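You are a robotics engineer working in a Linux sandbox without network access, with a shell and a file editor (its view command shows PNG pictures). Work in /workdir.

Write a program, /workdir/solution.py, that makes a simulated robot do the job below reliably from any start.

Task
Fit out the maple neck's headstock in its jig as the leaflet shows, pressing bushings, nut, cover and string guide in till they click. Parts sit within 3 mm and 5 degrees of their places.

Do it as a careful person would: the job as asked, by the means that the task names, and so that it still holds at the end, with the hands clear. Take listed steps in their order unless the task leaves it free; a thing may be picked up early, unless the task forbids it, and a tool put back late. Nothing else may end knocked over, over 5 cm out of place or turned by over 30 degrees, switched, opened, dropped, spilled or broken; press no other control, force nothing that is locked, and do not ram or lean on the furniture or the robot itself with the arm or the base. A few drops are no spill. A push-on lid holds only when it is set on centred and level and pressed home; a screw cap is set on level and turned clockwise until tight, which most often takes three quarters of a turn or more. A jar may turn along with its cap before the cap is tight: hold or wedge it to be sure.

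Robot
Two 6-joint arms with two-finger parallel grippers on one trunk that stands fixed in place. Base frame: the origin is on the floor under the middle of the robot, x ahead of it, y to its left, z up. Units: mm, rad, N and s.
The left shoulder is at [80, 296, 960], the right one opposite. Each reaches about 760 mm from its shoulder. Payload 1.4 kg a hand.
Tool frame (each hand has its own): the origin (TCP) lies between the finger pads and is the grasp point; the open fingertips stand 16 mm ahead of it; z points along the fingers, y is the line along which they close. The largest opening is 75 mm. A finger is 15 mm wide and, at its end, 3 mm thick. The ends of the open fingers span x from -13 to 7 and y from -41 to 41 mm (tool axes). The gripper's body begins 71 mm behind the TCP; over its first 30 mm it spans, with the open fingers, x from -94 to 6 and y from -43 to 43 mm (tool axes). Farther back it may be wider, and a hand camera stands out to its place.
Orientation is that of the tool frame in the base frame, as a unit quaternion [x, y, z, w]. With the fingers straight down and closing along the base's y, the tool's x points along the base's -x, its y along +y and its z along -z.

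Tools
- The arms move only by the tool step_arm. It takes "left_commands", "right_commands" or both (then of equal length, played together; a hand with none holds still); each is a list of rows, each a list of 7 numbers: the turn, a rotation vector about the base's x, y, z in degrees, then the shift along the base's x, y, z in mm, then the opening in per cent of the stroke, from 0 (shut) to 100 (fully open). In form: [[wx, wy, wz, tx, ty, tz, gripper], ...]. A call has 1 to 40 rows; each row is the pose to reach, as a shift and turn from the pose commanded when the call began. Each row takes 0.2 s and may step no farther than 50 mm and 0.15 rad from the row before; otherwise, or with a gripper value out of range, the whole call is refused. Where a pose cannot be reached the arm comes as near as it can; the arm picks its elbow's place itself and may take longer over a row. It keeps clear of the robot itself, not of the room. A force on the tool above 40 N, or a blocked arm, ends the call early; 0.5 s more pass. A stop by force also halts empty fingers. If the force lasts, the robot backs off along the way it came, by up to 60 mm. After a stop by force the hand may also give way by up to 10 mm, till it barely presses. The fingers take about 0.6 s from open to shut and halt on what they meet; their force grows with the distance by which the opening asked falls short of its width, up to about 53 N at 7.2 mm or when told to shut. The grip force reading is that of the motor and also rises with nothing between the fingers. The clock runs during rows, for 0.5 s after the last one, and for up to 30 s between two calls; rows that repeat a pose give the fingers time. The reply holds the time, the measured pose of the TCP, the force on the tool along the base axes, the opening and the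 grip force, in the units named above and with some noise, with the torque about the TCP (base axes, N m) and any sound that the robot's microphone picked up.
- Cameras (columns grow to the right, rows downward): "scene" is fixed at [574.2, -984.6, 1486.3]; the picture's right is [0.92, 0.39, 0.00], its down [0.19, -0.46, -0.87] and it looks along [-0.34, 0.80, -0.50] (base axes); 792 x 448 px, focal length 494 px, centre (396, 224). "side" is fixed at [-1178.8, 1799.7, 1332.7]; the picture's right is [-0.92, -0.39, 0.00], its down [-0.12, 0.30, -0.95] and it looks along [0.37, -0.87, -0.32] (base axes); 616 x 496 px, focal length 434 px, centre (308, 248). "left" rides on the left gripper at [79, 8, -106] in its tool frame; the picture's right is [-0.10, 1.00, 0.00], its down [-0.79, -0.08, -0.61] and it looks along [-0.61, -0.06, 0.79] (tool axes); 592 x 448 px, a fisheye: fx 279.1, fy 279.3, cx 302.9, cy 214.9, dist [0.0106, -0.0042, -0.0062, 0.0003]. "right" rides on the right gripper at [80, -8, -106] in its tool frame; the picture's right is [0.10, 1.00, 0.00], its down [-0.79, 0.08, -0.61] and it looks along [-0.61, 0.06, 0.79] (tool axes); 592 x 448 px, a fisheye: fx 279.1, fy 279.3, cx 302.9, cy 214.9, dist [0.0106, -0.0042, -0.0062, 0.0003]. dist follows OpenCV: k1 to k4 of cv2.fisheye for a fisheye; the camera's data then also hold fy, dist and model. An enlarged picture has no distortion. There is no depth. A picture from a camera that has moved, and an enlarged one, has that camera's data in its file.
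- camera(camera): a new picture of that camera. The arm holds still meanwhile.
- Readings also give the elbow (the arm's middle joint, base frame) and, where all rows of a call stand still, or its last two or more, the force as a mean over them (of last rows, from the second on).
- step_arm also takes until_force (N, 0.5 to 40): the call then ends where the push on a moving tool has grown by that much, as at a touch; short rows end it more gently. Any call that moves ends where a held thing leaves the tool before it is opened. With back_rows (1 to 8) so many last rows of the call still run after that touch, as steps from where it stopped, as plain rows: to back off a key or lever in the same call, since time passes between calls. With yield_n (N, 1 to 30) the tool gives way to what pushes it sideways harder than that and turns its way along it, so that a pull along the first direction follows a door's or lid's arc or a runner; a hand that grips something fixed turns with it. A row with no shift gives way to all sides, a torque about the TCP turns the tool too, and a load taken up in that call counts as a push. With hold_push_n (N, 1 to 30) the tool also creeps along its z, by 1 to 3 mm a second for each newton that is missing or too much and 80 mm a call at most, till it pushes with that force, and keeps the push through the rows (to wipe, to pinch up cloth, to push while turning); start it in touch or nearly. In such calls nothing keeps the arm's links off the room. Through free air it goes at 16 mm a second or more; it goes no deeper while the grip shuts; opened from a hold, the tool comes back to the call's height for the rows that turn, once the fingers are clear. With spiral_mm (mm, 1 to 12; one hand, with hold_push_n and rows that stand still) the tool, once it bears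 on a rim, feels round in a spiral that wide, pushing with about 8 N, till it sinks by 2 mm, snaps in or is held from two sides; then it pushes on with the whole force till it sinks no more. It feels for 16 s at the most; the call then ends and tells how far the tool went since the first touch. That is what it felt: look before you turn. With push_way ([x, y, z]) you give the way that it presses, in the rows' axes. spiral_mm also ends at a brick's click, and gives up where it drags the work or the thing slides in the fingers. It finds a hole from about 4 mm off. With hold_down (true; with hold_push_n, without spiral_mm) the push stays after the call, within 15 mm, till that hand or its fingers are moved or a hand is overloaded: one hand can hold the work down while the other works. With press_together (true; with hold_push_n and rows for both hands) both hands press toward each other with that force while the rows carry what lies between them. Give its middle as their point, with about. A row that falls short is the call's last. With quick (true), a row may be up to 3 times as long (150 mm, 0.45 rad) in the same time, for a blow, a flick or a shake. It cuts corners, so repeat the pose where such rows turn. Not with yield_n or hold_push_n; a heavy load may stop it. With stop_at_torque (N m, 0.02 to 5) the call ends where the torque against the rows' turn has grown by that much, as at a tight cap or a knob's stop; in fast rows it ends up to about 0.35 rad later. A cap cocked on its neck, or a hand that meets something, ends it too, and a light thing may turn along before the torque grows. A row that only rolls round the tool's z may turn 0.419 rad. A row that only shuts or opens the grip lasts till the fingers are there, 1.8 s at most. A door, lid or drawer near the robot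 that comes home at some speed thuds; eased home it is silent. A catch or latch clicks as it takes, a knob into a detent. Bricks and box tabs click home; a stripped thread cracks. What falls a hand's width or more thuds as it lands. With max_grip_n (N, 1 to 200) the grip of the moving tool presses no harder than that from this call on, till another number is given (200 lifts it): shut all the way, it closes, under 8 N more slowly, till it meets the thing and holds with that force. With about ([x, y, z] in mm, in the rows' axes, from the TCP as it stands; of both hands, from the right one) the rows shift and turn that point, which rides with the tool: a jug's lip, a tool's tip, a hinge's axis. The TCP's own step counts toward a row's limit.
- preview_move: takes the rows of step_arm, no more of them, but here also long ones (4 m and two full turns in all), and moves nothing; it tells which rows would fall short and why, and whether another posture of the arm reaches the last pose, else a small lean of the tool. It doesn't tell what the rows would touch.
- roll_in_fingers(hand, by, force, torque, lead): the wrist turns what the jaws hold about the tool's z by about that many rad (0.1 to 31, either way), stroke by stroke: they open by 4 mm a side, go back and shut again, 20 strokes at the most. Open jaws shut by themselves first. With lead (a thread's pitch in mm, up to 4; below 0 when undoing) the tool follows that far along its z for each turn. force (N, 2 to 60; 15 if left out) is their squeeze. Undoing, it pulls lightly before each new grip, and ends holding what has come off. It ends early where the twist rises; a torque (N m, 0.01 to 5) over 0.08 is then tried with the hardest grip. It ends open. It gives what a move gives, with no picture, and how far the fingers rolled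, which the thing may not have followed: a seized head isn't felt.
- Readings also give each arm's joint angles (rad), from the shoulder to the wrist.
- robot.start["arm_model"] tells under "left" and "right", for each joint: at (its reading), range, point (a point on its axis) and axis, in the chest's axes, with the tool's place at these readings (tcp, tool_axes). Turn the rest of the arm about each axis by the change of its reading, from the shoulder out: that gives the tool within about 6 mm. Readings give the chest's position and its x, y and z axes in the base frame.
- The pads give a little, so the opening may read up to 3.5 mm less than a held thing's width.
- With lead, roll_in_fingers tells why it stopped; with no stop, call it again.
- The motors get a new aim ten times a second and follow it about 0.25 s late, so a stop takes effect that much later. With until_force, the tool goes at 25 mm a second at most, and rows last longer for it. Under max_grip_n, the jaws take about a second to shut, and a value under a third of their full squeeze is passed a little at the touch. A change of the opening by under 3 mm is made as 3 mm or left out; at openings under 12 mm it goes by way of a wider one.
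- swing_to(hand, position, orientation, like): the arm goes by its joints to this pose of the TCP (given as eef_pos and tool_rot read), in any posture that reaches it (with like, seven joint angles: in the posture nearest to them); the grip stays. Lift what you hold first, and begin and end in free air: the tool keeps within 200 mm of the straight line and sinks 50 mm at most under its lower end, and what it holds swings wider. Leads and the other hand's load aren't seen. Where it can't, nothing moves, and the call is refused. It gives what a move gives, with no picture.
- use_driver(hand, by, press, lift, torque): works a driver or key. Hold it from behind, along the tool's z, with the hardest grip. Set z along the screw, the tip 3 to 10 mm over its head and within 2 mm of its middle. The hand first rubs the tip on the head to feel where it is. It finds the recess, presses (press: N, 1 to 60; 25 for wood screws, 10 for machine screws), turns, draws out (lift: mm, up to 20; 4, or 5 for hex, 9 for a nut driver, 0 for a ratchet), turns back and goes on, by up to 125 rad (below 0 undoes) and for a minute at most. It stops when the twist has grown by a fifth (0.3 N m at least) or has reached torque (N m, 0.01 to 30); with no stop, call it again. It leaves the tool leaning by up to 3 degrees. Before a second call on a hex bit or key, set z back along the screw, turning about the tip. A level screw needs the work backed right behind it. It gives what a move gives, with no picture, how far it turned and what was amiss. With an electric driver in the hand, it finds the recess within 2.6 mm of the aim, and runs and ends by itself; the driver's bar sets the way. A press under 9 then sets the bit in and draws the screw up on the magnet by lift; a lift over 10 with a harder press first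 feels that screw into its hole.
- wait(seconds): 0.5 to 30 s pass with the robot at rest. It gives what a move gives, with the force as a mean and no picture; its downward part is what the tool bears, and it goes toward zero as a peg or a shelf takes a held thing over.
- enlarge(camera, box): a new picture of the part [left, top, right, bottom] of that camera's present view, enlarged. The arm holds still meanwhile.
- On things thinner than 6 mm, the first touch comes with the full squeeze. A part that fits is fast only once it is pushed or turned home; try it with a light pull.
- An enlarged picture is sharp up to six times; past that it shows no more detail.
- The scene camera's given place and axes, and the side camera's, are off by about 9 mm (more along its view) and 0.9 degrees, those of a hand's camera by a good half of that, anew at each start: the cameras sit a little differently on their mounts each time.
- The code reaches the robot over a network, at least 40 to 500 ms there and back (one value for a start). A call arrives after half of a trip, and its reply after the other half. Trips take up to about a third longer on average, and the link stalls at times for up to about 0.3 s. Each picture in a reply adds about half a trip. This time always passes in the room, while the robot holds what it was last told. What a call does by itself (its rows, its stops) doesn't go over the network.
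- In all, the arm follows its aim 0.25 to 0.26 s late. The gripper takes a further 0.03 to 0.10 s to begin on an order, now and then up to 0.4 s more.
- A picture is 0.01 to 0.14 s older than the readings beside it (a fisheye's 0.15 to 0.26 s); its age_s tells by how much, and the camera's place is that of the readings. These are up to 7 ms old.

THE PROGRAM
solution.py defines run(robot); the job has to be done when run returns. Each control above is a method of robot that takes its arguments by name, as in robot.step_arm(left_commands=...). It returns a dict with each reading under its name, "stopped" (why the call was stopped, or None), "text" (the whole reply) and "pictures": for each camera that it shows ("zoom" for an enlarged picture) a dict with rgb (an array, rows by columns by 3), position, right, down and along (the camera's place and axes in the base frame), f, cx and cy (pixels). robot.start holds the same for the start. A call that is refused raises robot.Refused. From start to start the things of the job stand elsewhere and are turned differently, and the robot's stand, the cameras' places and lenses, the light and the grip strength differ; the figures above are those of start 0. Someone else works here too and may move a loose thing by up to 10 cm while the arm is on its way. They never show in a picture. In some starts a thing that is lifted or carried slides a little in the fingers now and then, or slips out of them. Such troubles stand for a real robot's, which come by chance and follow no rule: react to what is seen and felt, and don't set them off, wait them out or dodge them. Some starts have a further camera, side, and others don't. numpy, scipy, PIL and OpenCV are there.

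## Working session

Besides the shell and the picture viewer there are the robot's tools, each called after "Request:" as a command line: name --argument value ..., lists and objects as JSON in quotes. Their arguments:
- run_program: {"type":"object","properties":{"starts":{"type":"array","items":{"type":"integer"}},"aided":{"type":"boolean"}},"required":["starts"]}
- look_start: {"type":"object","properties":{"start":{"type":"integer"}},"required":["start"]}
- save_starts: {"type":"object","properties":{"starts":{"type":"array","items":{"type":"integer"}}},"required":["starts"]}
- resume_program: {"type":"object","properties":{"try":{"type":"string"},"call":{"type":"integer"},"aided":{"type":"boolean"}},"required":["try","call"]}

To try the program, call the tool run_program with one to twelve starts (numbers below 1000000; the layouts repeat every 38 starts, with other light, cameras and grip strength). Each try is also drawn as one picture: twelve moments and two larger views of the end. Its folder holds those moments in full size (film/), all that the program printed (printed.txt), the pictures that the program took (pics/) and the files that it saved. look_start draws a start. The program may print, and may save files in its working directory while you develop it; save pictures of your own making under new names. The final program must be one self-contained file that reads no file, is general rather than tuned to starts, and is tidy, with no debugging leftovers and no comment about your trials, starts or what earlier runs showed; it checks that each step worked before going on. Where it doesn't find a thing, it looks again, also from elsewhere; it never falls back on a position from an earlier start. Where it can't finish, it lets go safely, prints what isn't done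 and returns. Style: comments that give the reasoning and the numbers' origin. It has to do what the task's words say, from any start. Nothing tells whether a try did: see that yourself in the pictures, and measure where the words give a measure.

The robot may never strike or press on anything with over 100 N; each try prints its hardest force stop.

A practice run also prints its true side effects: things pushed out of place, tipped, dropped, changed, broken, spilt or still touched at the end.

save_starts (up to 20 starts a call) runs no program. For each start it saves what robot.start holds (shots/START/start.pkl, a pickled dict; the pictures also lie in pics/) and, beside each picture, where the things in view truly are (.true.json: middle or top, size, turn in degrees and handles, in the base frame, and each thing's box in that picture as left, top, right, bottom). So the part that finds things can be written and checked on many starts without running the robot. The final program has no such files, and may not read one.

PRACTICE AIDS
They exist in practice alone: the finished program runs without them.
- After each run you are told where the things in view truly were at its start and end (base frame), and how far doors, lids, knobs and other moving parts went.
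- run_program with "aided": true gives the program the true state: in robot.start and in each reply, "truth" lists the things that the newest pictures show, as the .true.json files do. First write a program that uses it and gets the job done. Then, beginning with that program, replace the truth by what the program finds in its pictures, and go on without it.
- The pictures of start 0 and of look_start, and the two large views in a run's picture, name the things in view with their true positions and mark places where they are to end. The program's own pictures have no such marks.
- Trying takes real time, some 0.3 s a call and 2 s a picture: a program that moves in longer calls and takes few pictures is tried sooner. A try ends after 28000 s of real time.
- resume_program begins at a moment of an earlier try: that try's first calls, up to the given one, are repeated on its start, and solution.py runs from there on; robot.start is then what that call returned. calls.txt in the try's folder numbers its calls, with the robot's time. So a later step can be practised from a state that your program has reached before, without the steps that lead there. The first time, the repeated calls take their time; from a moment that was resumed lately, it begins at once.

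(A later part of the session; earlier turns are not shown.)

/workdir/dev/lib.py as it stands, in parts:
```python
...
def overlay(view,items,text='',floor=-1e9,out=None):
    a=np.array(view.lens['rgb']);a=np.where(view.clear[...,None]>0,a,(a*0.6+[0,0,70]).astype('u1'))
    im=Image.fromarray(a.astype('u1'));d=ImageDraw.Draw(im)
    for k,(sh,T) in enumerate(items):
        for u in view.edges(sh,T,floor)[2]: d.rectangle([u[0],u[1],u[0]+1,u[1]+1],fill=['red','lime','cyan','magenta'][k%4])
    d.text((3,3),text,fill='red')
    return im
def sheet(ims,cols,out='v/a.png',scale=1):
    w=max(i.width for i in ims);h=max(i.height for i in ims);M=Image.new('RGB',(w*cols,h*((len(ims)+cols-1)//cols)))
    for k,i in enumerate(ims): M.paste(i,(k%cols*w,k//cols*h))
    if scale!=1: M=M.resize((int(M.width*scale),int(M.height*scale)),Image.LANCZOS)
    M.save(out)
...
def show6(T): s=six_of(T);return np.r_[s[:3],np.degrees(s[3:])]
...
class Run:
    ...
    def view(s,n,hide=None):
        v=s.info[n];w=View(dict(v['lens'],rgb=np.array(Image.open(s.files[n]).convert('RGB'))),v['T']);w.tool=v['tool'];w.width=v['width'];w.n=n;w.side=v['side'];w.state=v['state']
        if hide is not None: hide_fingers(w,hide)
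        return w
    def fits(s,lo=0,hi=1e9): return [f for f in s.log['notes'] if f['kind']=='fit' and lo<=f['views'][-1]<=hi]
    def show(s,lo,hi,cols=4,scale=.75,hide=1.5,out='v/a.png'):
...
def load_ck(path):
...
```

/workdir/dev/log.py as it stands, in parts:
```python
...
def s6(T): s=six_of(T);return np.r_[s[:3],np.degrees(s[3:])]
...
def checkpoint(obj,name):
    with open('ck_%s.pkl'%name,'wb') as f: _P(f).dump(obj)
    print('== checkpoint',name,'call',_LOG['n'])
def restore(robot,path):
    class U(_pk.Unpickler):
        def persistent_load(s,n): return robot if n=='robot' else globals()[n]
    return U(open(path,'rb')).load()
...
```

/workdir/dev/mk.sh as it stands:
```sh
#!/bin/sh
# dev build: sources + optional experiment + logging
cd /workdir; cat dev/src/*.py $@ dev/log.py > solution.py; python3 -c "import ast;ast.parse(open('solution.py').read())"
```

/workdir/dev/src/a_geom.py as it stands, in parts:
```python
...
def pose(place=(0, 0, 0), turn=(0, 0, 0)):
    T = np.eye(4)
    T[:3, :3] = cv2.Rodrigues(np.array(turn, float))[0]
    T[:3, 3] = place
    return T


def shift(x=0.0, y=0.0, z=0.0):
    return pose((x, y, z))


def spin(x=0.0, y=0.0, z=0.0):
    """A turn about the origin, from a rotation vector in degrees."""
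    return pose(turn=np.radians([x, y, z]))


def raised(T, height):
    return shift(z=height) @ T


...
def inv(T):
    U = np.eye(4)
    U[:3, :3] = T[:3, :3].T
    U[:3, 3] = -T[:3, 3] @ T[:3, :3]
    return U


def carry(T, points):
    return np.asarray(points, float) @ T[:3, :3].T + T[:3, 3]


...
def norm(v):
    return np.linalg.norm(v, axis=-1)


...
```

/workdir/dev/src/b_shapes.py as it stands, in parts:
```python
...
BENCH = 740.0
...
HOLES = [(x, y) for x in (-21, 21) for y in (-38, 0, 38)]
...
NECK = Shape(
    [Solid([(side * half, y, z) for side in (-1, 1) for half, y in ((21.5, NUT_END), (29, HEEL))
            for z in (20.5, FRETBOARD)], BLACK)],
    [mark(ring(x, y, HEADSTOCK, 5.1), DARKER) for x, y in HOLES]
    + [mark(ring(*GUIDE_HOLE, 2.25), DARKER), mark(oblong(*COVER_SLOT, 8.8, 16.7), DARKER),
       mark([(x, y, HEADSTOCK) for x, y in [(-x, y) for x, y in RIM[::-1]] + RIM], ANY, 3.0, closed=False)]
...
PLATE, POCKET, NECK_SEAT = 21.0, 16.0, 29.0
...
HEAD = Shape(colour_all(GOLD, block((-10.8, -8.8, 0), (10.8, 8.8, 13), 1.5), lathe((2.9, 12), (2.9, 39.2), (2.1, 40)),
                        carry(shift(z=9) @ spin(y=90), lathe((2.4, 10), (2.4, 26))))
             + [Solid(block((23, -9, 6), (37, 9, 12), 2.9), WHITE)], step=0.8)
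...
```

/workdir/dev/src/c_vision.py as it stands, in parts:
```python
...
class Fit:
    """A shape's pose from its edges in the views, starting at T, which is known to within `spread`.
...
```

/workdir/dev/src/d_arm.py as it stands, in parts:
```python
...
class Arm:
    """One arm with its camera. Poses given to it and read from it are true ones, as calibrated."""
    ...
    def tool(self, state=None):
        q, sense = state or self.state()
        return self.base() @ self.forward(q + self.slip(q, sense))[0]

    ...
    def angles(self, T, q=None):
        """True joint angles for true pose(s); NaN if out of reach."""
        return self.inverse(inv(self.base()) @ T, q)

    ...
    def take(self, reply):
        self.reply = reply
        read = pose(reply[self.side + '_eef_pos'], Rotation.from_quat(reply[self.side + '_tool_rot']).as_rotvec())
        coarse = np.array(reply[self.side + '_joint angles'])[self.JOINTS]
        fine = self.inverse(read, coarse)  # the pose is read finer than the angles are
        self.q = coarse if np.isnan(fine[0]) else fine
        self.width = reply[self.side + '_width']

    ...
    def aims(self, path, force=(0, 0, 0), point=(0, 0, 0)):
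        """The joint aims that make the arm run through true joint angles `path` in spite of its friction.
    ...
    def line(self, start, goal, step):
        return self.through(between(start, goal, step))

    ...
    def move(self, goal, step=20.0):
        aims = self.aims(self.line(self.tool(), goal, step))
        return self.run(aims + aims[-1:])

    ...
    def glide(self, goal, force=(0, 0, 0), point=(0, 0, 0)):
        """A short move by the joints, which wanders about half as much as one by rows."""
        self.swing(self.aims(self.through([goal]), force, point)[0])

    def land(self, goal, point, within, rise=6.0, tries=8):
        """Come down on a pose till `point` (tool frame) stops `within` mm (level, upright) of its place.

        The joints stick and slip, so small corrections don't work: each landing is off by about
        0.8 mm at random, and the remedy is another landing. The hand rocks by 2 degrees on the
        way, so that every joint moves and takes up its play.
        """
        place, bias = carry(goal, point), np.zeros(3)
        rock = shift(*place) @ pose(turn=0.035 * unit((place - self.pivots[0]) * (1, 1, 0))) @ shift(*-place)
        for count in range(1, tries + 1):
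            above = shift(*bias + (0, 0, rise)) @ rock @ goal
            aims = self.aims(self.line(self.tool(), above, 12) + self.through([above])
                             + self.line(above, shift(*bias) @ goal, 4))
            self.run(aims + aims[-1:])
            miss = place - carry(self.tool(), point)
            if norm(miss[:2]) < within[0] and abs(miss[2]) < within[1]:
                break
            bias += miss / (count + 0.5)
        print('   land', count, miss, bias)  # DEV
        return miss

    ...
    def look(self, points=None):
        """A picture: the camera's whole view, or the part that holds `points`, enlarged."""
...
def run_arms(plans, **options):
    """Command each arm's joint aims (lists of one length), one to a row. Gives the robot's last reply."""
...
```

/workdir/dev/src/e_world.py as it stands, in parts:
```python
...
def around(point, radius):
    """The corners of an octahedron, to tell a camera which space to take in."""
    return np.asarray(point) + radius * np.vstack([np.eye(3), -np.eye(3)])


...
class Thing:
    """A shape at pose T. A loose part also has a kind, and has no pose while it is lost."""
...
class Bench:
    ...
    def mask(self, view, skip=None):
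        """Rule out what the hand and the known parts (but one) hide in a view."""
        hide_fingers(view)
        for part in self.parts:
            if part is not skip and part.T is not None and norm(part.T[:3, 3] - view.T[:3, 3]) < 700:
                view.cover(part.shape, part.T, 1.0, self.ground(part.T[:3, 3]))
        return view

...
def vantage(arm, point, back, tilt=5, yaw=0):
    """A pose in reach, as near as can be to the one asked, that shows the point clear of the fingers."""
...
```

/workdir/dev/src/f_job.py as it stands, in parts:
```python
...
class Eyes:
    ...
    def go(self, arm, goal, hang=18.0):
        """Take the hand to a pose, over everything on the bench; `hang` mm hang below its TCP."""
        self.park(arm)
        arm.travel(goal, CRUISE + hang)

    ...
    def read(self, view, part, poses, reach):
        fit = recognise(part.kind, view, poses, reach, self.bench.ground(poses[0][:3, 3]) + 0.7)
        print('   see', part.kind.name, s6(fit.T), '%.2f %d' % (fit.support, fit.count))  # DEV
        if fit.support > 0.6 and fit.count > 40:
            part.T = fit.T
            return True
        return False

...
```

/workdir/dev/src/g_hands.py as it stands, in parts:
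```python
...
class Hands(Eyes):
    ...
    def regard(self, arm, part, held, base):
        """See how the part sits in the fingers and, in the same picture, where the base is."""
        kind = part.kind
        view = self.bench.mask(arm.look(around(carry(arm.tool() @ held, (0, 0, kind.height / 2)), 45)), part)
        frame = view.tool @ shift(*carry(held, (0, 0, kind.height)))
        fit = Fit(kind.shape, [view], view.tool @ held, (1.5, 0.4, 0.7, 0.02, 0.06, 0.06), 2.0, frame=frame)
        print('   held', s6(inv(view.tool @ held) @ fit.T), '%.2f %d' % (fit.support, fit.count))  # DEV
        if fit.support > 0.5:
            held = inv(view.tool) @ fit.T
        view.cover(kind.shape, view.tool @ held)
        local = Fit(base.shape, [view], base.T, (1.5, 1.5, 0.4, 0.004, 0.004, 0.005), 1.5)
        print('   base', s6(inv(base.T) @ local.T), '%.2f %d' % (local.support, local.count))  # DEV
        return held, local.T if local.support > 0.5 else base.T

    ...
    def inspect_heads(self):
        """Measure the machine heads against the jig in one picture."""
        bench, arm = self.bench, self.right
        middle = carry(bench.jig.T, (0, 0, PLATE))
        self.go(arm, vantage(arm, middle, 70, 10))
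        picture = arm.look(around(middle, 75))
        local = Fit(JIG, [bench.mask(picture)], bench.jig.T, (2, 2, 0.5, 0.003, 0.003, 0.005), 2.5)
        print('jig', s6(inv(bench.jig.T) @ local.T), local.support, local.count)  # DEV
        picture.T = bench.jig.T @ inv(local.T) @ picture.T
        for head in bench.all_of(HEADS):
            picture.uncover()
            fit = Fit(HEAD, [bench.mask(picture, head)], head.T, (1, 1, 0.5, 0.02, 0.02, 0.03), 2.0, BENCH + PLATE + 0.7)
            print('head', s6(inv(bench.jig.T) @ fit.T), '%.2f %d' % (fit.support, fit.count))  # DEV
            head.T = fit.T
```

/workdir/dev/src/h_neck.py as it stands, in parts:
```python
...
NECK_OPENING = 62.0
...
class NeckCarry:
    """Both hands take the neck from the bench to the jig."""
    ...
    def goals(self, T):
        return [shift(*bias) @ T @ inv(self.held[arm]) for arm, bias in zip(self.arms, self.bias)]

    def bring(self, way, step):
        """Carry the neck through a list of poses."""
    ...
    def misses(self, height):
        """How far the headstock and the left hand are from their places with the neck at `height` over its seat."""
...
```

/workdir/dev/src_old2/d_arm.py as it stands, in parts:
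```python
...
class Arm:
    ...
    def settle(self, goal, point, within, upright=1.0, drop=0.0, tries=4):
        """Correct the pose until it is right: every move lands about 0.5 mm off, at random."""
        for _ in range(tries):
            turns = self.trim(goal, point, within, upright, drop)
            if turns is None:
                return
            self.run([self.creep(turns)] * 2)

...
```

```bash
cd /workdir; cut -c1-160 runs/031_start5/printed.txt | head -100
```

```text
move [ 389.03 -119.33  739.97   -0.12    0.18   28.94] cost 0.03 right [ 547.97 -204.33  755.95   -0.02   -0.04    1.09] True tilt 10
   see machine head [ 389.76 -120.23  739.91   -0.03    0.1    28.82] 0.91 222
   land 2 [ 0.14  0.12 -0.84] [0.57 0.84 0.06]
   grip [-0.03  0.04  0.85] 4.6
   held [ 0.44 -0.16 -0.03 -0.4  -0.81  0.17] 0.99 91
   base [ 0.13  1.09 -0.01 -0.09  0.06  0.08] 0.97 192
   land 2 [0.81 0.96 1.18] [ 1.33 -0.41  0.62]
   land   [ 1.65 -3.43  0.82] [-5.85 -5.36  0.06]
   touch  [ 1.14 -2.73 -2.14] [-6.05 -5.17  0.04]
   slide  [-0.97 -0.35 -4.55] [-5.72 -5.34 -0.08]
   right  [-1.11  0.8  -5.02] [-0.09  0.   -0.02]
   sink   [-0.15 -0.64 -5.36] [-0.31  0.01 -0.07]
   held [ 2.09 -0.62  0.86 -1.4  -4.87 -0.15] 0.75 87
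   base [-0.06  0.26 -0.75 -0.06  0.17  0.01] 0.97 174
   seated [-0.13  1.    0.58  0.03 -0.01  0.03] 0.88 189
move [ 385.17 -251.13  739.97    0.01    0.08    5.  ] cost 0.03 right [ 548.69 -242.33  755.97   -0.02   -0.04    1.09] True tilt 10
   see machine head [ 384.9  -253.08  739.96    0.03    0.05    4.81] 0.85 220
   land 6 [-0.39  0.47 -0.58] [0.25 0.21 0.88]
   grip [0.45 0.5  0.5 ] 4.6
   held [ 1.47 -0.13  0.17 -0.17 -0.5   1.63] 0.99 89
   base [ 0.2   0.3  -0.16 -0.01 -0.01  0.02] 0.97 210
   land 1 [ 0.81 -0.75  0.94] [0. 0. 0.]
   land   [ 1.69 -1.72  1.07] [-5.72 -5.66 -0.12]
   touch  [ 0.16 -0.55 -5.11] [-5.31 -5.27  0.19]
   slide  [-0.5   0.04 -4.64] [-5.25 -5.92 -0.24]
   right  [-1.03  0.73 -5.28] [ 0.2  -0.14 -0.03]
   sink   [-0.16 -0.11 -5.41] [-0.02  0.12 -0.02]
   held [ 1.85  0.12  0.39  0.42 -2.02 -0.08] 0.84 85
   base [-0.05  0.05 -0.71 -0.04  0.22  0.04] 0.97 186
   seated [-0.74  0.75  1.43  0.05  0.24  1.24] 0.72 192
move [ 445.46 -335.76  739.98   -0.2    -0.04   73.56] cost 0.10 right [ 549.41 -280.32  755.98   -0.02   -0.04    1.09] True tilt 10
   see machine head [ 445.06 -338.8   739.87   -0.06   -0.03   72.8 ] 0.97 214
   land 5 [-0.52 -0.01  0.29] [ 1.77 -0.41  1.14]
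   grip [ 0.4   0.24 -0.36] 4.6
   held [ 0.56 -0.65 -0.5  -0.54  0.03  1.39] 0.81 155
   base [ 0.17  0.28 -0.26  0.2   0.02  0.11] 0.96 76
   land 1 [-0.46 -1.08 -0.25] [0. 0. 0.]
   land   [ 2.96 -1.38  2.25] [-5.54 -5.58  0.1 ]
   touch  [ 0.04 -0.52 -5.32] [-5.65 -5.04 -0.01]
   slide  [-1.15  0.05 -5.1 ] [-5.63 -5.59 -0.21]
   right  [-1.87 -0.13 -5.22] [ 0.14  0.16 -0.13]
   sink   [-0.25  0.19 -5.02] [-0.01  0.2   0.04]
   held [ 1.08 -1.24 -0.6  -1.45 -0.2   2.04] 0.50 158
   base [ 0.15  0.37 -0.33  0.1   0.08  0.06] 0.96 52
   seated [ 0.11  0.16  1.09 -0.08 -0.07 -0.21] 0.87 188
move [ 463.84   -6.96  740.      0.29    0.09 -172.97] cost 0.04 right [ 505.98 -205.13  755.92    0.07   -0.03 -178.91] True tilt 10
   see machine head [ 464.77   -8.96  739.96    0.09   -0.15 -173.43] 0.92 237
   land 2 [-1.19 -0.43 -0.72] [-0.01  1.43  1.82]
   grip [1.37 0.04 0.49] 4.6
   held [ 0.25  0.31  0.38  0.42  0.06 -0.96] 0.91 180
   base [ 0.13  0.57 -0.01 -0.    0.07 -0.02] 0.98 141
   land 1 [1.14 1.24 1.24] [0. 0. 0.]
   land   [ 3.64 -1.25  0.76] [-5.27 -5.94 -0.14]
   touch  [ 3.13 -2.23 -0.96] [-5.43 -5.73  0.03]
   slide  [-0.69  1.29 -4.48] [-5.54 -5.65  0.22]
   right  [-0.72  2.81 -4.19] [-0.04  0.15 -0.16]
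   sink   [ 0.19  1.36 -4.57] [0.27 0.15 0.02]
   held [-0.77 -0.05  1.2  -0.33  3.36 -0.29] 0.85 177
   base [-0.22 -0.18 -0.51 -0.07  0.21  0.02] 0.98 135
   seated [-1.02  0.49 -0.28 -0.04 -0.39  0.11] 0.96 186
move [ 396.69 -165.86  739.97    0.02    0.02 -103.99] cost 0.04 right [ 506.7  -243.12  755.93    0.07   -0.03 -178.91] True tilt 5
   see machine head [ 397.3  -167.18  739.93    0.07   -0.07 -103.98] 1.00 234
   land 4 [ 0.49 -0.14 -0.29] [ 1.41 -0.23  1.98]
   grip [-0.21 -0.45  0.31] 4.6
   held [-0.83  0.44 -0.16  0.37  0.87  0.22] 0.87 179
   base [0.2  0.01 0.42 0.21 0.05 0.07] 0.93 175
   land 1 [-1.09  0.97  1.29] [0. 0. 0.]
   land   [ 1.41 -1.5   0.71] [-5.58 -5.53 -0.26]
   touch  [ 1.66 -1.24 -2.65] [-5.21 -5.52 -0.1 ]
   slide  [-0.89 -0.02 -5.37] [-5.41 -5.47  0.07]
   right  [-0.83  1.57 -5.23] [ 0.09  0.1  -0.13]
   sink   [-0.72  0.37 -5.31] [0.01 0.38 0.03]
   held [-0.18 -0.63  1.32 -0.57  1.82  0.79] 0.86 178
   base [0.3  0.06 0.15 0.12 0.08 0.08] 0.95 140
   seated [-0.55  0.03  0.16  0.03 -0.4  -0.06] 0.97 182
move [465.55 -97.16 739.96   0.13  -0.01 -75.3 ] cost 0.07 right [ 507.42 -281.12  755.95    0.07   -0.03 -178.91] True tilt 5
   see machine head [465.64 -99.21 739.88   0.02   0.16 -75.71] 0.81 226
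   land 8 [-0.66  0.85  1.96] [1.37 0.55 0.63]
   grip [-0.55  1.01 -1.92] 4.9
   held [-1.43  1.32 -2.09  2.78  2.41 -0.46] 0.76 180
   base [ 0.84  0.51  0.03  0.04 -0.13 -0.06] 0.95 57
   land 2 [1.42 0.73 0.2 ] [0.38 1.16 0.28]
   land   [ 3.89 -1.77  1.8 ] [-5.61 -5.89 -0.38]
   touch  [ 2.72 -1.26  1.04] [-5.41 -5.73 -0.21]
   slide  [ 0.41  0.18 -2.53] [-5.79 -5.81 -0.15]
   right  [ 0.58  0.96 -1.77] [-0.01 -0.05 -0.36]
   sink   [ 1.32 -0.16 -2.31] [-0.15 -0.06 -0.04]
   held [-0.77  0.98 -2.16  2.13  1.26  0.83] 0.89 180
   base [ 0.58 -0.41  0.32 -0.02 -0.14 -0.07] 0.95 65
   land 6 [1.26 0.46 1.59] [0.49 0.24 1.02]
   land   [3.72 2.92 0.42] [ 5.68 -5.94  0.01]
   touch  [ 3.18  2.96 -1.34] [ 5.92 -5.67  0.02]
   slide  [-0.9  -1.37 -4.68] [ 5.29 -5.32 -0.35]
   right  [-0.54 -1.32 -4.14] [ 0.04  0.02 -0.16]
   sink   [-0.2  -1.33 -4.  ] [-0.08  0.31  0.14]
   held [-0.06  0.3  -0.16  0.87  0.15 -0.14] 0.96 182
   base [ 0.62  0.56  0.   -0.   -0.16  0.13] 0.95 64
   seated [-0.31  0.19  0.1  -0.05 -0.38 -0.02] 0.96 177
jig [ 0.71  0.29 -0.22  0.02  0.08 -0.05] 0.9752475247524752 202
head [ -20.78  -37.97   15.75   -0.47    0.02 -180.  ] 0.87 178
```

```bash
cd /workdir; cat > dev/t.py <<'E'
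exec(open('dev/lib.py').read())
r=Run(31);ns=list(r.info);print(ns)
r.show(ns[-7],ns[-1],4,0.8)
E
python3 dev/t.py
```

```text
[2, 9, 16, 20, 22, 33, 39, 43, 45, 55, 61, 65, 67, 74, 80, 84, 86, 95, 101, 105, 107, 120, 128, 139, 143, 145]
```

View /workdir/v/a.png

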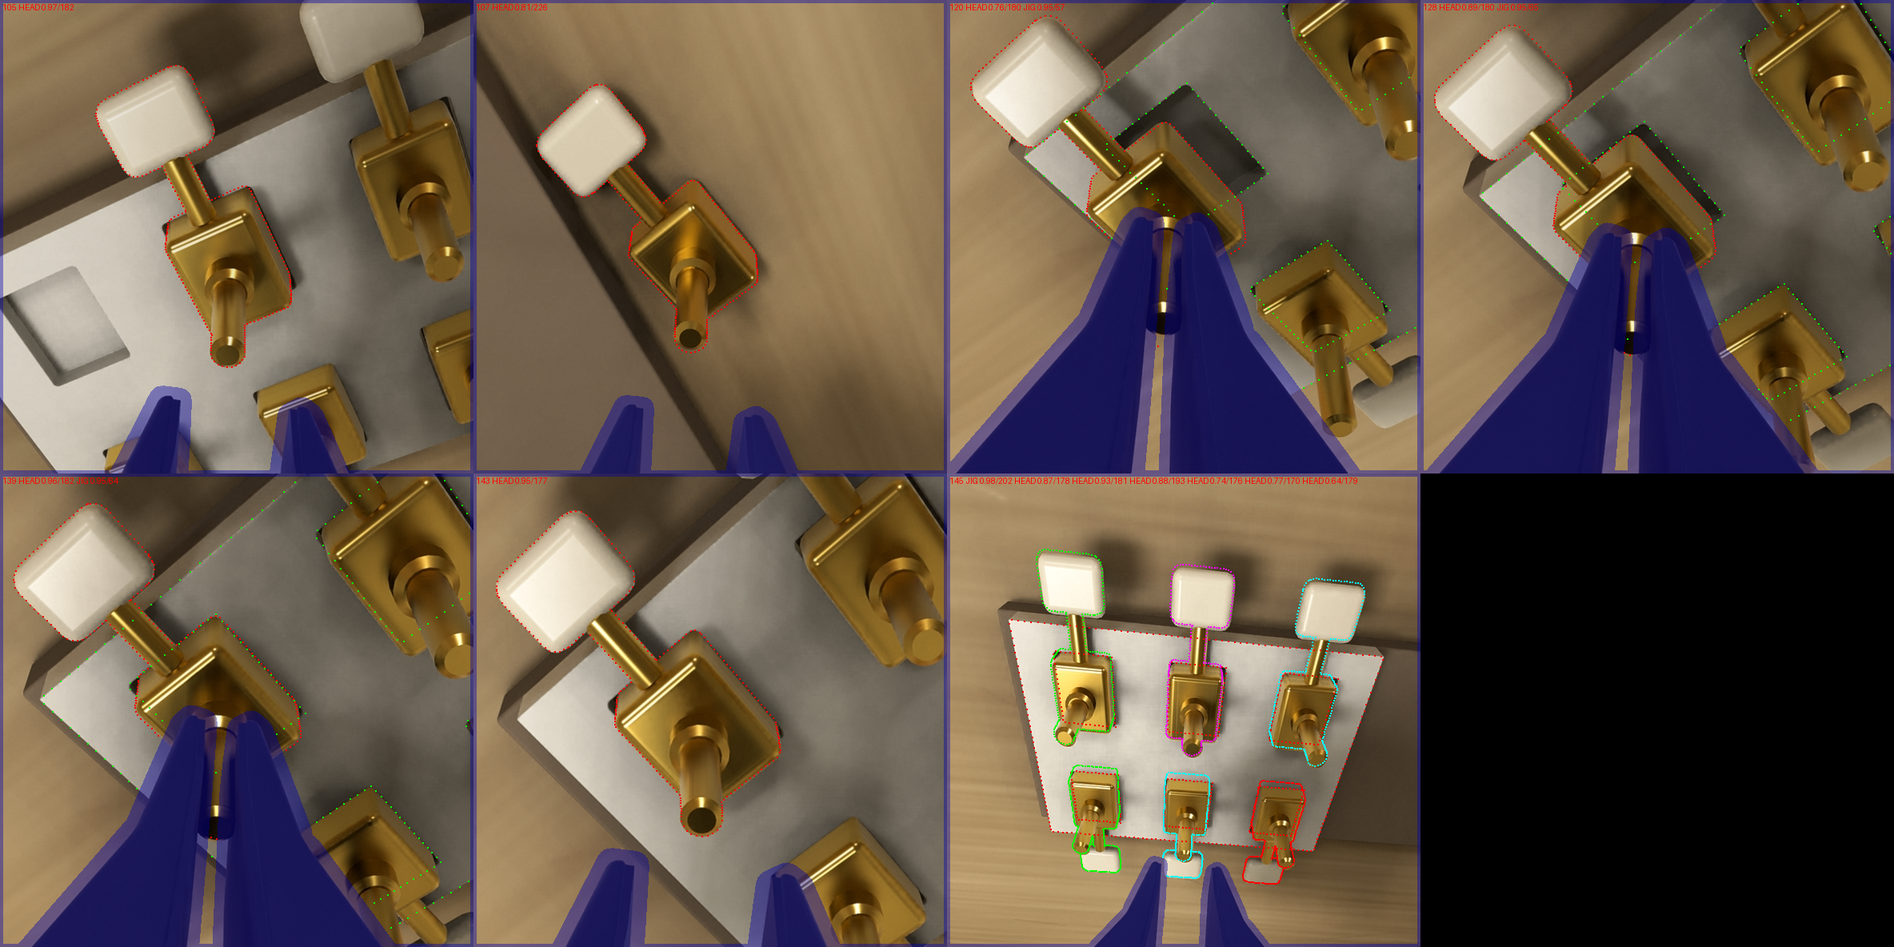

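```bash
cd /workdir; head -3 runs/031_start5/calls.txt; tail -3 runs/031_start5/calls.txt; cat > dev/t.py <<'E'
exec(open('dev/lib.py').read())
r=Run(31)
N=[n for n in r.log['notes'] if n['kind']=='run' and 'land' in n['who']]
L=[];S=[];E=[]
for n in N:
    a=n['aims'];lag=(a[-1]-n['q'])*1000;sense=np.sign(a[-1]-a[-3])
    L.append(lag);S.append(sense)
    want=Arm.FRICTION*np.sign(lag)-Arm.DROOP
    E.append(n['J']@(want-lag/1000))
    print(n['n'],lag.round(0),sense,E[-1][:3].round(1),n['tool'][:3,3].round())
L=np.array(L);S=np.array(S)
for j in range(6):
    for s in (1,-1):
        m=S[:,j]==s
        if m.any(): print(j,s,m.sum(),L[m,j].mean().round(1),L[m,j].std().round(1))
E
python3 dev/t.py
```

```text
1 1.4 s swing_to
2 2.7 s swing_to
3 5.3 s step_arm
219 343.9 s enlarge
220 347.1 s step_arm
221 347.1 s enlarge
4 [ 9. 17.  1. -8. 14. 10.] [ 1.  1.  1. -1.  1.  1.] [-0.8 -1.3 -0.1] [ 388. -122.  775.]
5 [ 6. 24. -6.  0. 10. 10.] [ 1.  1.  1. -1.  1.  1.] [ 0.  -0.6  3.2] [ 388. -121.  776.]
10 [  5.  14.   5. -12.  14.   8.] [ 1.  1.  1. -1.  1.  1.] [-1.7  0.4 -1. ] [ 544. -202.  799.]
11 [ 4. 16. -2. -6.  8.  9.] [ 1.  1.  1. -1.  1.  1.] [1.7 0.2 1.2] [ 545. -203.  799.]
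24 [ 2. 16.  2. -8.  8.  4.] [ 1.  1.  1. -1.  1.  1.] [-1.6  0.6 -0.4] [ 382. -252.  775.]
25 [ 8. 11.  4. -6.  9. 10.] [ 1.  1.  1. -1.  1.  1.] [-1.3 -1.4 -1.7] [ 384. -255.  774.]
26 [ 3. 12.  8. -6.  8.  8.] [ 1.  1.  1. -1.  1.  1.] [ 0.7  0.3 -0.5] [ 385. -253.  775.]
27 [  5.  12.  11. -10.   6.  10.] [ 1.  1.  1. -1.  1.  1.] [ 1.3 -0.6  0.2] [ 386. -254.  776.]
28 [ 7.  5. 10. -9.  9.  9.] [ 1.  1.  1. -1.  1.  1.] [-0.3 -0.9 -2.2] [ 384. -254.  773.]
29 [ 5. 16.  3. -3.  5.  6.] [ 1.  1.  1. -1.  1.  1.] [ 0.1 -0.7 -0.3] [ 384. -254.  776.]
34 [ 3. 17. -1. -3.  8.  4.] [ 1.  1.  1. -1.  1.  1.] [3.  1.  2.1] [ 545. -240.  799.]
47 [ 8. 10. -0. -4. 13.  9.] [ 1.  1.  1. -1.  1.  1.] [ 2.2 -0.9 -0.8] [ 441. -340.  772.]
48 [ 5. 17. -3. -7.  9.  6.] [ 1.  1.  1. -1.  1.  1.] [ 1.7 -0.2  1.4] [ 443. -339.  776.]
49 [ 4. 18. -2. -4.  8.  7.] [ 1.  1.  1. -1.  1.  1.] [ 2.9 -0.1  1.7] [ 444. -339.  776.]
50 [  3.  14.   6. -11.   9.   3.] [ 1.  1.  1. -1.  1.  1.] [-0.8  1.  -0.3] [ 445. -338.  776.]
51 [  4.  10.   8. -13.   8.   7.] [ 1.  1.  1. -1.  1.  1.] [-1.2  0.2 -1.4] [ 444. -339.  775.]
56 [  4.  12.  14. -14.  12.   8.] [ 1.  1.  1. -1.  1.  1.] [0.5 0.8 0.2] [ 548. -277.  800.]
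69 [ 9. 11.  2. -5. 12. 13.] [ 1.  1.  1. -1.  1.  1.] [-0.  -2.1 -2.7] [464. -12. 772.]
70 [  7.   8.  15. -12.   9.  10.] [ 1.  1.  1. -1.  1.  1.] [ 1.2 -1.  -1.1] [465.  -9. 776.]
75 [  5.  12.   7. -11.   4.   6.] [ 1.  1.  1. -1.  1.  1.] [-1.  -1.  -1.2] [ 507. -207.  799.]
88 [ 6. 14.  2. -7. 11.  5.] [ 1.  1.  1. -1.  1.  1.] [-1.5 -0.8 -1.1] [ 395. -169.  774.]
89 [ 5.  7.  5. -7. 13.  7.] [ 1.  1.  1. -1.  1.  1.] [-1.8 -0.1 -3. ] [ 396. -167.  772.]
90 [ 2. 12. -1.  2. 11.  6.] [ 1.  1.  1. -1.  1.  1.] [-0.6  1.3 -0.1] [ 396. -166.  774.]
91 [ 2. 11.  4. -8.  7.  4.] [ 1.  1.  1. -1.  1.  1.] [-1.7 -0.  -1.6] [ 396. -168.  775.]
96 [ 7. 12.  8. -4.  8.  5.] [ 1.  1.  1. -1.  1.  1.] [ 1.  -0.9 -1.3] [ 508. -244.  799.]
109 [  6.  11.  10. -10.   8.   5.] [ 1.  1.  1. -1.  1.  1.] [ 0.2 -0.6 -1. ] [ 465. -101.  774.]
110 [ 4. 15.  6. -0. 13.  7.] [ 1.  1.  1. -1.  1.  1.] [ 1.2  1.6 -0.3] [466. -98. 775.]
111 [ 2. 16.  4. -7.  6.  4.] [ 1.  1.  1. -1.  1.  1.] [-0.7  0.5 -0.2] [ 464. -100.  775.]
112 [ 2. 21. -8.  4.  8.  2.] [ 1.  1.  1. -1.  1.  1.] [-1.3  0.8  2.4] [463. -99. 775.]
113 [  5.  28. -19.  -0.  10.   5.] [ 1.  1.  1. -1.  1.  1.] [-0.2 -0.1  2.5] [ 462. -103.  775.]
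114 [  5.  17.  -7. -10.   8.   8.] [ 1.  1.  1. -1.  1.  1.] [-0.2 -0.3  0.8] [ 462. -103.  773.]
115 [  8.  20.  -1. -14.   8.  12.] [ 1.  1.  1. -1.  1.  1.] [ 1.7 -1.2  3.2] [ 465. -103.  776.]
116 [  5.   7.  10. -13.   6.   9.] [ 1.  1.  1. -1.  1.  1.] [-0.7 -1.3 -2.3] [ 466. -101.  773.]
121 [ 9. 22. -9.  2.  9.  5.] [ 1. -1.  1. -1.  1.  1.] [-1.  -1.6  2.7] [ 508. -283.  799.]
122 [ 9. 19. -4. -6.  9.  6.] [ 1. -1.  1. -1.  1.  1.] [ 1.7 -2.   1.8] [ 507. -282.  799.]
129 [ 6. 13. -1. -5. 12. 10.] [ 1.  1.  1. -1.  1.  1.] [ 1.7 -0.1  0. ] [ 507. -280.  800.]
130 [  5.  19. -16.   3.   6.   7.] [ 1.  1.  1. -1.  1.  1.] [-3.2 -0.8 -0. ] [ 507. -281.  800.]
131 [ 3. 17. -5.  2.  5.  5.] [ 1.  1.  1. -1.  1.  1.] [-0.7  0.1  1.2] [ 510. -279.  802.]
132 [  5. -16.  -2.   3.  12.   8.] [ 1.  1.  1. -1.  1.  1.] [0.6 0.5 3.2] [ 511. -279.  804.]
133 [  8. -10.  -5.   0.  10.  11.] [ 1.  1.  1. -1.  1.  1.] [-0.2 -1.4  5.1] [ 509. -281.  806.]
134 [ 6. 15. -5. -2.  9.  9.] [ 1.  1.  1. -1.  1.  1.] [ 1.7 -0.7 -0.3] [ 507. -280.  801.]
0 1 41 5.3 2.1
1 1 39 12.8 7.5
1 -1 2 20.5 1.7
2 1 41 1.1 7.3
3 -1 41 -5.6 5.1
4 1 41 9.1 2.5
5 1 41 7.3 2.5
```

```bash
cd /workdir; cat > dev/t.py <<'E'
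exec(open('dev/lib.py').read())
r=Run(31)
for n in (9,33,55,74,95,120,128,139):
    f=[f for f in r.fits(n,n) if f['shape']=='HEAD'][0]
    v=r.view(n,1.5);T0=f['T0']
    frame=v.tool@shift(*carry(inv(v.tool)@T0,(0,0,28)))
    out=[]
    for d in (0,3.5,-3.5):
        T=frame@shift(z=d)@inv(frame)@T0
        g=Fit(HEAD,[v],T,(3,0.5,3,0.02,0.08,0.06),2.5,frame=frame)
        g=Fit(HEAD,[v],g.T,(3,0.5,3,0.02,0.08,0.06),1.0,frame=frame)
        out.append('%s %.2f'%(show6(inv(frame)@g.T@inv(T0)@frame).round(1),g.support))
    print(n,' | '.join(out), np.sqrt(np.diag(np.linalg.inv(g.info)))[:3])
E
python3 dev/t.py
```

```text
9 [-0.1  0.1  0.2  0.4 -0.7 -0.2] 0.99 | [-1.3  0.1  2.   0.5  0.2 -0.1] 0.99 | [ 0.   0.  -0.   0.4 -0.8 -0.2] 0.99 [0.8  0.08 1.21]
33 [-2.1 -0.   1.3 -0.1  0.1 -1.6] 1.00 | [-2.1 -0.   1.3 -0.1  0.1 -1.6] 1.00 | [-2.  -0.   1.3 -0.1  0.1 -1.6] 1.00 [0.38 0.06 0.47]
55 [-0.7  0.1  0.9 -0.  -0.3 -1.5] 0.81 | [-0.7  0.1  0.9 -0.1 -0.3 -1.5] 0.81 | [-0.7  0.1  0.9  0.  -0.3 -1.5] 0.81 [0.23 0.18 0.37]
74 [ 0.1  0.   0.1  0.7 -0.4  1. ] 0.90 | [ 0.1  0.   0.1  0.7 -0.4  1. ] 0.90 | [ 0.3 -0.1 -0.8  0.6  0.3  0.8] 0.90 [0.4  0.14 0.51]
95 [-0.5 -0.   0.4 -0.2 -1.  -0.2] 0.86 | [-0.5 -0.1  0.4 -0.2 -1.  -0.2] 0.87 | [-0.5 -0.   0.4 -0.2 -1.  -0.2] 0.86 [0.2  0.1  0.34]
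120 [-0.6  0.   5.5 -0.  -5.8 -0.9] 0.90 | [-0.6  0.   5.5 -0.  -5.8 -0.9] 0.91 | [-0.6  0.   5.5  0.  -5.8 -0.9] 0.90 [0.14 0.11 0.3 ]
128 [-0.4 -0.1  3.3  0.2 -2.9 -1.2] 0.90 | [-0.4 -0.1  3.3  0.2 -2.9 -1.2] 0.90 | [-0.4 -0.1  3.3  0.2 -2.9 -1.2] 0.90 [0.17 0.13 0.34]
139 [ 0.1  0.2  0.7  0.8 -1.3 -0.1] 0.97 | [ 0.1  0.2  0.7  0.8 -1.3 -0.1] 0.97 | [ 0.1  0.2  0.7  0.8 -1.3 -0.1] 0.97 [0.18 0.13 0.36]
```

```bash
cd /workdir; python3 - <<'E'
p='dev/src/d_arm.py';s=open(p).read()
old=s[s.index("        place, bias = carry(goal, point)"):s.index("            aims = self.aims(self.line(self.tool(), above, 12)")]
new='''        place, bias = carry(goal, point), np.zeros(3)
        rocks = np.array([shift(*place + (0, 0, rise)) @ pose(turn=turn) @ shift(*-place) @ goal
                          for turn in itertools.product((-0.03, 0, 0.03), repeat=3)])
        travel = np.nan_to_num(self.angles(goal) - self.angles(rocks))
        rock = rocks[np.minimum(travel[:, 0], np.abs(travel).min(1)).argmax()]  # the base always comes from one side
        for count in range(1, tries + 1):
            above = shift(*bias) @ rock
'''
s=s.replace(old,new)
open(p,'w').write(s)
p='dev/src/g_hands.py';s=open(p).read()
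s=s.replace('''        fit = Fit(kind.shape, [view], view.tool @ held, (1.5, 0.4, 0.7, 0.02, 0.06, 0.06), 2.0, frame=frame)
''','''        fit = Fit(kind.shape, [view], view.tool @ held, (2, 0.5, 2, 0.02, 0.08, 0.06), 2.5, frame=frame)
        fit = Fit(kind.shape, [view], fit.T, (1, 0.4, 1, 0.02, 0.05, 0.05), 1.0, frame=frame)
''')
old=s[s.index("            fit = Fit(HEAD, [bench.mask(picture, head)]"):s.index("            print('head'")]
new='''            seat = min((bench.jig.T @ shift(x, y, POCKET) @ spin(z=0 if x > 0 else 180) for x, y in HOLES),
                       key=lambda T: norm((T - head.T)[:3, 3]))
            fit = Fit(HEAD, [bench.mask(picture, head)], seat, (0.7, 0.7, 0.15, 0.004, 0.004, 0.03), 1.5, BENCH + PLATE + 0.7)
'''
s=s.replace(old,new)
open(p,'w').write(s)
E
cat > dev/x9.py <<'E'

def neck(e):
    b=e.bench
    e.inspect_heads()
    c=NeckCarry(e);c.take();N=b.neck.T
    for a in e.arms: a.load=2.5
    c.bring([raised(N,15)],5)
    c.bring([raised(N,70),raised(N,70),raised(c.seat,41)],20);c.regard(e.left)
    c.bias+=0.6*c.misses(41)
    for k in range(5):
        c.settle(c.POSTS+3,1.2,tries=6)
        for h in (-1,-5):
            e.right.glide(c.goals(raised(c.seat,c.POSTS+h))[0]);m=c.misses(c.POSTS+h)
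        if m[0,2]>-3: break
    else: return
    c.bring([raised(c.seat,14)],3);c.misses(14)
    c.settle(3,0.8,5,tries=5)
    for a in e.arms: a.load=0
    for a,g in zip(e.arms,c.goals(c.seat)): a.glide(g)
    c.misses(0)
    for a in e.arms: a.opening=NECK_OPENING
    run_arms({a:[a.q_aim] for a in e.arms})
    for a in e.arms: a.move(raised(a.tool(),50),10)
    b.neck=Thing(NECK,c.seat)
    e.go(e.right,vantage(e.right,carry(c.seat,(0,20,14)),70,10))
    v=b.mask(e.right.look(around(carry(c.seat,(0,20,14)),70)))
    f=Fit(NECK,[v],c.seat,(3,3,1,.01,.01,.02),3.0);print(s6(inv(c.seat)@f.T),f.support)
    b.neck.T=f.T
    checkpoint(e,'neck')
def run(robot):
    e=restore(robot,'/workdir/runs/031_start5/ck_heads.pkl')
    neck(e)
E
sh dev/mk.sh dev/x9.py
```

```text
(no output)
```

Request:
resume_program --try "031_start5" --call 221 --aided true

```text
start 5: the program ran to its end; ended at 431 s after 74 calls; force stops 0; side effects: none; picture: runs/032_start5/film.png
truly, at the start (base frame, mm): fretted maple neck middle [307.0, 2.0, 753.0], turned -90.0 degrees; gold machine head middle [445.0, -334.0, 760.0], turned -18.0 degrees; gold machine head middle [453.0, -18.0, 760.0], turned 96.0 degrees; gold machine head middle [395.0, -259.0, 760.0], turned -86.0 degrees; gold machine head middle [392.0, -187.0, 760.0], turned 165.0 degrees; gold machine head middle [401.0, -122.0, 760.0], turned -62.0 degrees; gold machine head middle [469.0, -120.0, 760.0], turned -167.0 degrees; gold bushing middle [430.0, 362.0, 757.0], turned -78.0 degrees; gold bushing middle [430.0, 326.0, 757.0], turned -86.0 degrees; gold bushing middle [418.0, 292.0, 757.0], turned -94.0 degrees; gold bushing middle [418.0, 246.0, 757.0], turned -94.0 degrees;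 gold bushing middle [419.0, 209.0, 757.0], turned -96.0 degrees; gold bushing middle [415.0, 155.0, 757.0], turned -96.0 degrees; truss rod cover middle [425.0, 115.0, 753.0], turned -90.0 degrees; silver string guide middle [425.0, 73.0, 753.0], turned -90.0 degrees; white string nut middle [425.0, 37.0, 757.0], turned -90.0 degrees
truly, at the end (base frame, mm): fretted maple neck middle [525.0, 3.0, 784.0], turned -90.0 degrees; gold machine head middle [560.0, -290.0, 777.0], turned -90.0 degrees; gold machine head middle [491.0, -215.0, 777.0], turned 90.0 degrees; gold machine head middle [559.0, -252.0, 777.0], turned -90.0 degrees; gold machine head middle [491.0, -252.0, 777.0], turned 90.0 degrees; gold machine head middle [559.0, -214.0, 777.0], turned -90.0 degrees; gold machine head middle [492.0, -290.0, 777.0], turned 90.0 degrees; gold bushing middle [430.0, 362.0, 757.0], turned -78.0 degrees; gold bushing middle [430.0, 326.0, 757.0], turned -86.0 degrees; gold bushing middle [418.0, 292.0, 757.0], turned -94.0 degrees; gold bushing middle [418.0, 246.0, 757.0], turned -94.0 degrees; gold bushing middle [419.0, 209.0, 757.0], turned -96.0 degrees; gold bushing middle [415.0, 155.0, 757.0], turned -96.0 degrees; truss rod cover middle [425.0, 115.0, 753.0], turned -90.0 degrees; silver string guide middle [425.0, 73.0, 753.0], turned -90.0 degrees; white string nut middle [425.0, 37.0, 757.0], turned -90.0 degrees
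08] buttons [ 0.6   0.85  0.02 -0.    0.02  0.04] 0.40 248
   neck right [ 0.01  0.01  0.18  0.02 -0.38 -0.02] 1.00 173
   miss 30.0 [-0.04 -0.32 -0.93] [ 0.17 -0.32  1.15] buttons [0.2  0.05 1.14 0.01 0.   0.01] 0.39 248
   neck right [-0.    0.   -0.04  0.03  0.05 -0.02] 1.00 173
   miss 26.0 [-0.67 -0.72 -4.74] [ 0.17 -0.72 -2.85] buttons [ 0.91  0.49  0.56  0.01  0.   -0.01] 0.39 248
   neck right [ 0.   -0.01  0.08  0.   -0.17  0.  ] 1.00 173
   miss 22.0 [-0.8  -1.4  -5.05] [ 0.17 -1.4  -6.85] buttons [ 0.88  0.41  0.41  0.01  0.   -0.02] 0.43 248
   neck right [-0.02 -0.01 -0.15 -0.04  0.42  0.  ] 0.99 176
   miss 30.0 [ 0.83 -0.44 -4.51] [ 0.01 -0.44 -1.29] buttons [0.63 0.6  1.81 0.02 0.01 0.04] 0.35 248
   neck right [-0.    0.02  0.03  0.09 -0.16 -0.02] 0.98 173
   miss 30.0 [ 0.14 -0.56 -1.48] [ 1.44 -0.56 -0.32] buttons [1.12 0.62 0.69 0.   0.01 0.  ] 0.35 248
   neck right [ 0.01  0.02  0.02  0.02 -0.   -0.  ] 0.99 173
   miss 26.0 [ 0.11 -0.73 -3.18] [ 1.44 -0.73 -4.32] buttons [ 0.8   0.66  0.1   0.    0.01 -0.05] 0.40 248
   neck right [ 0.01 -0.01  0.13 -0.05 -0.52  0.01] 1.00 169
   miss 22.0 [ 0.34 -0.91 -2.43] [ 1.44 -0.91 -8.32] buttons [ 0.53  0.73 -0.07  0.   -0.01 -0.06] 0.43 247
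   neck right [-0.01 -0.04  0.17  0.   -0.39  0.  ] 0.99 169
   miss 14 [0.79 1.08 2.45] [0.87 1.08 2.07] buttons [ 0.63  0.16 -0.18 -0.   -0.02 -0.05] 0.57 249
   neck right [-0.01  0.03  0.04 -0.08  0.03 -0.01] 0.98 168
   miss 3 [-0.37  1.48 -3.76] [-1.86  1.48 -2.21] buttons [ 0.72  0.21  0.09 -0.01 -0.03  0.  ] 0.68 250
   neck right [ 0.01  0.01 -0.02  0.07 -0.13  0.01] 0.95 166
   miss 3 [-0.6  -0.64  0.95] [-1.13 -0.64 -0.01] buttons [ 0.53  0.14  0.63  0.   -0.04 -0.32] 0.79 249
   neck right [ 0.01  0.01 -0.    0.03 -0.04 -0.01] 0.95 166
   miss 3 [-0.4  -0.89  1.02] [-0.6  -0.89  0.26] buttons [ 0.29  0.38 -0.21  0.   -0.05 -0.42] 0.74 246
   neck right [-0.01 -0.03  0.04  0.08  0.16 -0.02] 0.94 168
   miss 3 [-0.36 -0.76  2.49] [-0.56 -0.76  0.36] buttons [ 0.38  0.61  0.82  0.    0.05 -0.35] 0.78 246
   neck right [ 0.    0.02 -0.03  0.06  0.05 -0.01] 0.96 169
   miss 3 [-0.43 -0.55  1.82] [-0.26 -0.55  0.86] buttons [ 0.17  0.51  1.    0.01  0.   -0.33] 0.78 246
   neck right [-0.01 -0.02  0.    0.06 -0.1  -0.01] 0.95 169
   miss 0 [-0.64 -0.58 -0.26] [-0.27 -0.58 -1.36] buttons [ 0.36  0.87  0.27  0.    0.   -0.34] 0.69 249
[ 0.88  1.52  0.63 -0.    0.14  0.21] 0.9957805907172996
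== checkpoint neck call 74
calls 74 pics 23 real 56 s cpu 3 s
```

```bash
cd /workdir; grep -v "neck right" runs/032_start5/printed.txt | cut -c1-170 | head -40; cat > dev/t.py <<'E'
exec(open('dev/lib.py').read())
r=Run(32);ns=list(r.info);print(ns)
ims=[]
e=load_ck('runs/032_start5/ck_neck.pkl')
for n in [ns[i] for i in (7,9,11,-8,-7,-3,-2,-1)]:
    v=r.view(n,1.5);fs=r.fits(n,n)
    im=overlay(v,[(NECK,f['T']) for f in fs if f['shape']=='NECK'],str(n))
    ims.append(im)
sheet(ims,4)
E
python3 dev/t.py
```

```text
jig [ 0.28  0.13  0.24  0.01 -0.01  0.03] 0.988950276243094 181
head [-20.7  -38.46  15.93   0.23   0.01 179.94] 0.90 178
head [ -20.66   37.68   16.02   -0.11    0.02 -179.92] 0.93 180
head [-20.67  -0.43  16.01   0.23   0.25 179.83] 0.88 194
head [20.91 38.38 16.    0.03 -0.11  0.22] 0.73 176
head [ 20.7  -37.87  16.01   0.    -0.1   -0.07] 0.76 170
head [20.54 -0.3  16.06  0.01 -0.19 -0.19] 0.67 174
neck grip right [120  10   0   0] 0.050218836470281705 0.2974377560404109 2.7472388374877332
neck grip left [470   0   0   0] 0.0 0.41879447876429343 2.7948324314287825
   land 4 [-0.53 -0.23  0.93] [ 1.07  1.53 -0.02]
   neck left [-0.68  0.45 -0.42  0.07  0.15  0.17] 0.90 239
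   land 2 [-0.62 -0.78  0.3 ] [ 0.98 -0.52  0.74]
[43.2, 54.8]
   neck left [ 0.82  0.7  -0.45 -0.04 -0.05 -0.21] 0.90 172
   neck left [ 0.02 -0.04 -0.   -0.13  0.41  0.02] 0.90 172
   miss 41 [-2.03 -0.37  3.8 ] [ 1.79 -0.37  1.2 ] buttons [0.53 0.2  0.21 0.   0.01 0.02] 0.30 252
   miss 30.0 [1.47 0.7  1.35] [-0.63  0.7  -2.08] buttons [ 0.6   0.85  0.02 -0.    0.02  0.04] 0.40 248
   miss 30.0 [-0.04 -0.32 -0.93] [ 0.17 -0.32  1.15] buttons [0.2  0.05 1.14 0.01 0.   0.01] 0.39 248
   miss 26.0 [-0.67 -0.72 -4.74] [ 0.17 -0.72 -2.85] buttons [ 0.91  0.49  0.56  0.01  0.   -0.01] 0.39 248
   miss 22.0 [-0.8  -1.4  -5.05] [ 0.17 -1.4  -6.85] buttons [ 0.88  0.41  0.41  0.01  0.   -0.02] 0.43 248
   miss 30.0 [ 0.83 -0.44 -4.51] [ 0.01 -0.44 -1.29] buttons [0.63 0.6  1.81 0.02 0.01 0.04] 0.35 248
   miss 30.0 [ 0.14 -0.56 -1.48] [ 1.44 -0.56 -0.32] buttons [1.12 0.62 0.69 0.   0.01 0.  ] 0.35 248
   miss 26.0 [ 0.11 -0.73 -3.18] [ 1.44 -0.73 -4.32] buttons [ 0.8   0.66  0.1   0.    0.01 -0.05] 0.40 248
   miss 22.0 [ 0.34 -0.91 -2.43] [ 1.44 -0.91 -8.32] buttons [ 0.53  0.73 -0.07  0.   -0.01 -0.06] 0.43 247
   miss 14 [0.79 1.08 2.45] [0.87 1.08 2.07] buttons [ 0.63  0.16 -0.18 -0.   -0.02 -0.05] 0.57 249
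   miss 3 [-0.37  1.48 -3.76] [-1.86  1.48 -2.21] buttons [ 0.72  0.21  0.09 -0.01 -0.03  0.  ] 0.68 250
   miss 3 [-0.6  -0.64  0.95] [-1.13 -0.64 -0.01] buttons [ 0.53  0.14  0.63  0.   -0.04 -0.32] 0.79 249
   miss 3 [-0.4  -0.89  1.02] [-0.6  -0.89  0.26] buttons [ 0.29  0.38 -0.21  0.   -0.05 -0.42] 0.74 246
   miss 3 [-0.36 -0.76  2.49] [-0.56 -0.76  0.36] buttons [ 0.38  0.61  0.82  0.    0.05 -0.35] 0.78 246
   miss 3 [-0.43 -0.55  1.82] [-0.26 -0.55  0.86] buttons [ 0.17  0.51  1.    0.01  0.   -0.33] 0.78 246
   miss 0 [-0.64 -0.58 -0.26] [-0.27 -0.58 -1.36] buttons [ 0.36  0.87  0.27  0.    0.   -0.34] 0.69 249
[ 0.88  1.52  0.63 -0.    0.14  0.21] 0.9957805907172996
== checkpoint neck call 74
calls 74 pics 23 real 56 s cpu 3 s
[2, 5, 10, 14, 15, 18, 19, 23, 27, 29, 31, 35, 39, 41, 43, 45, 49, 53, 57, 61, 65, 68, 74]
```

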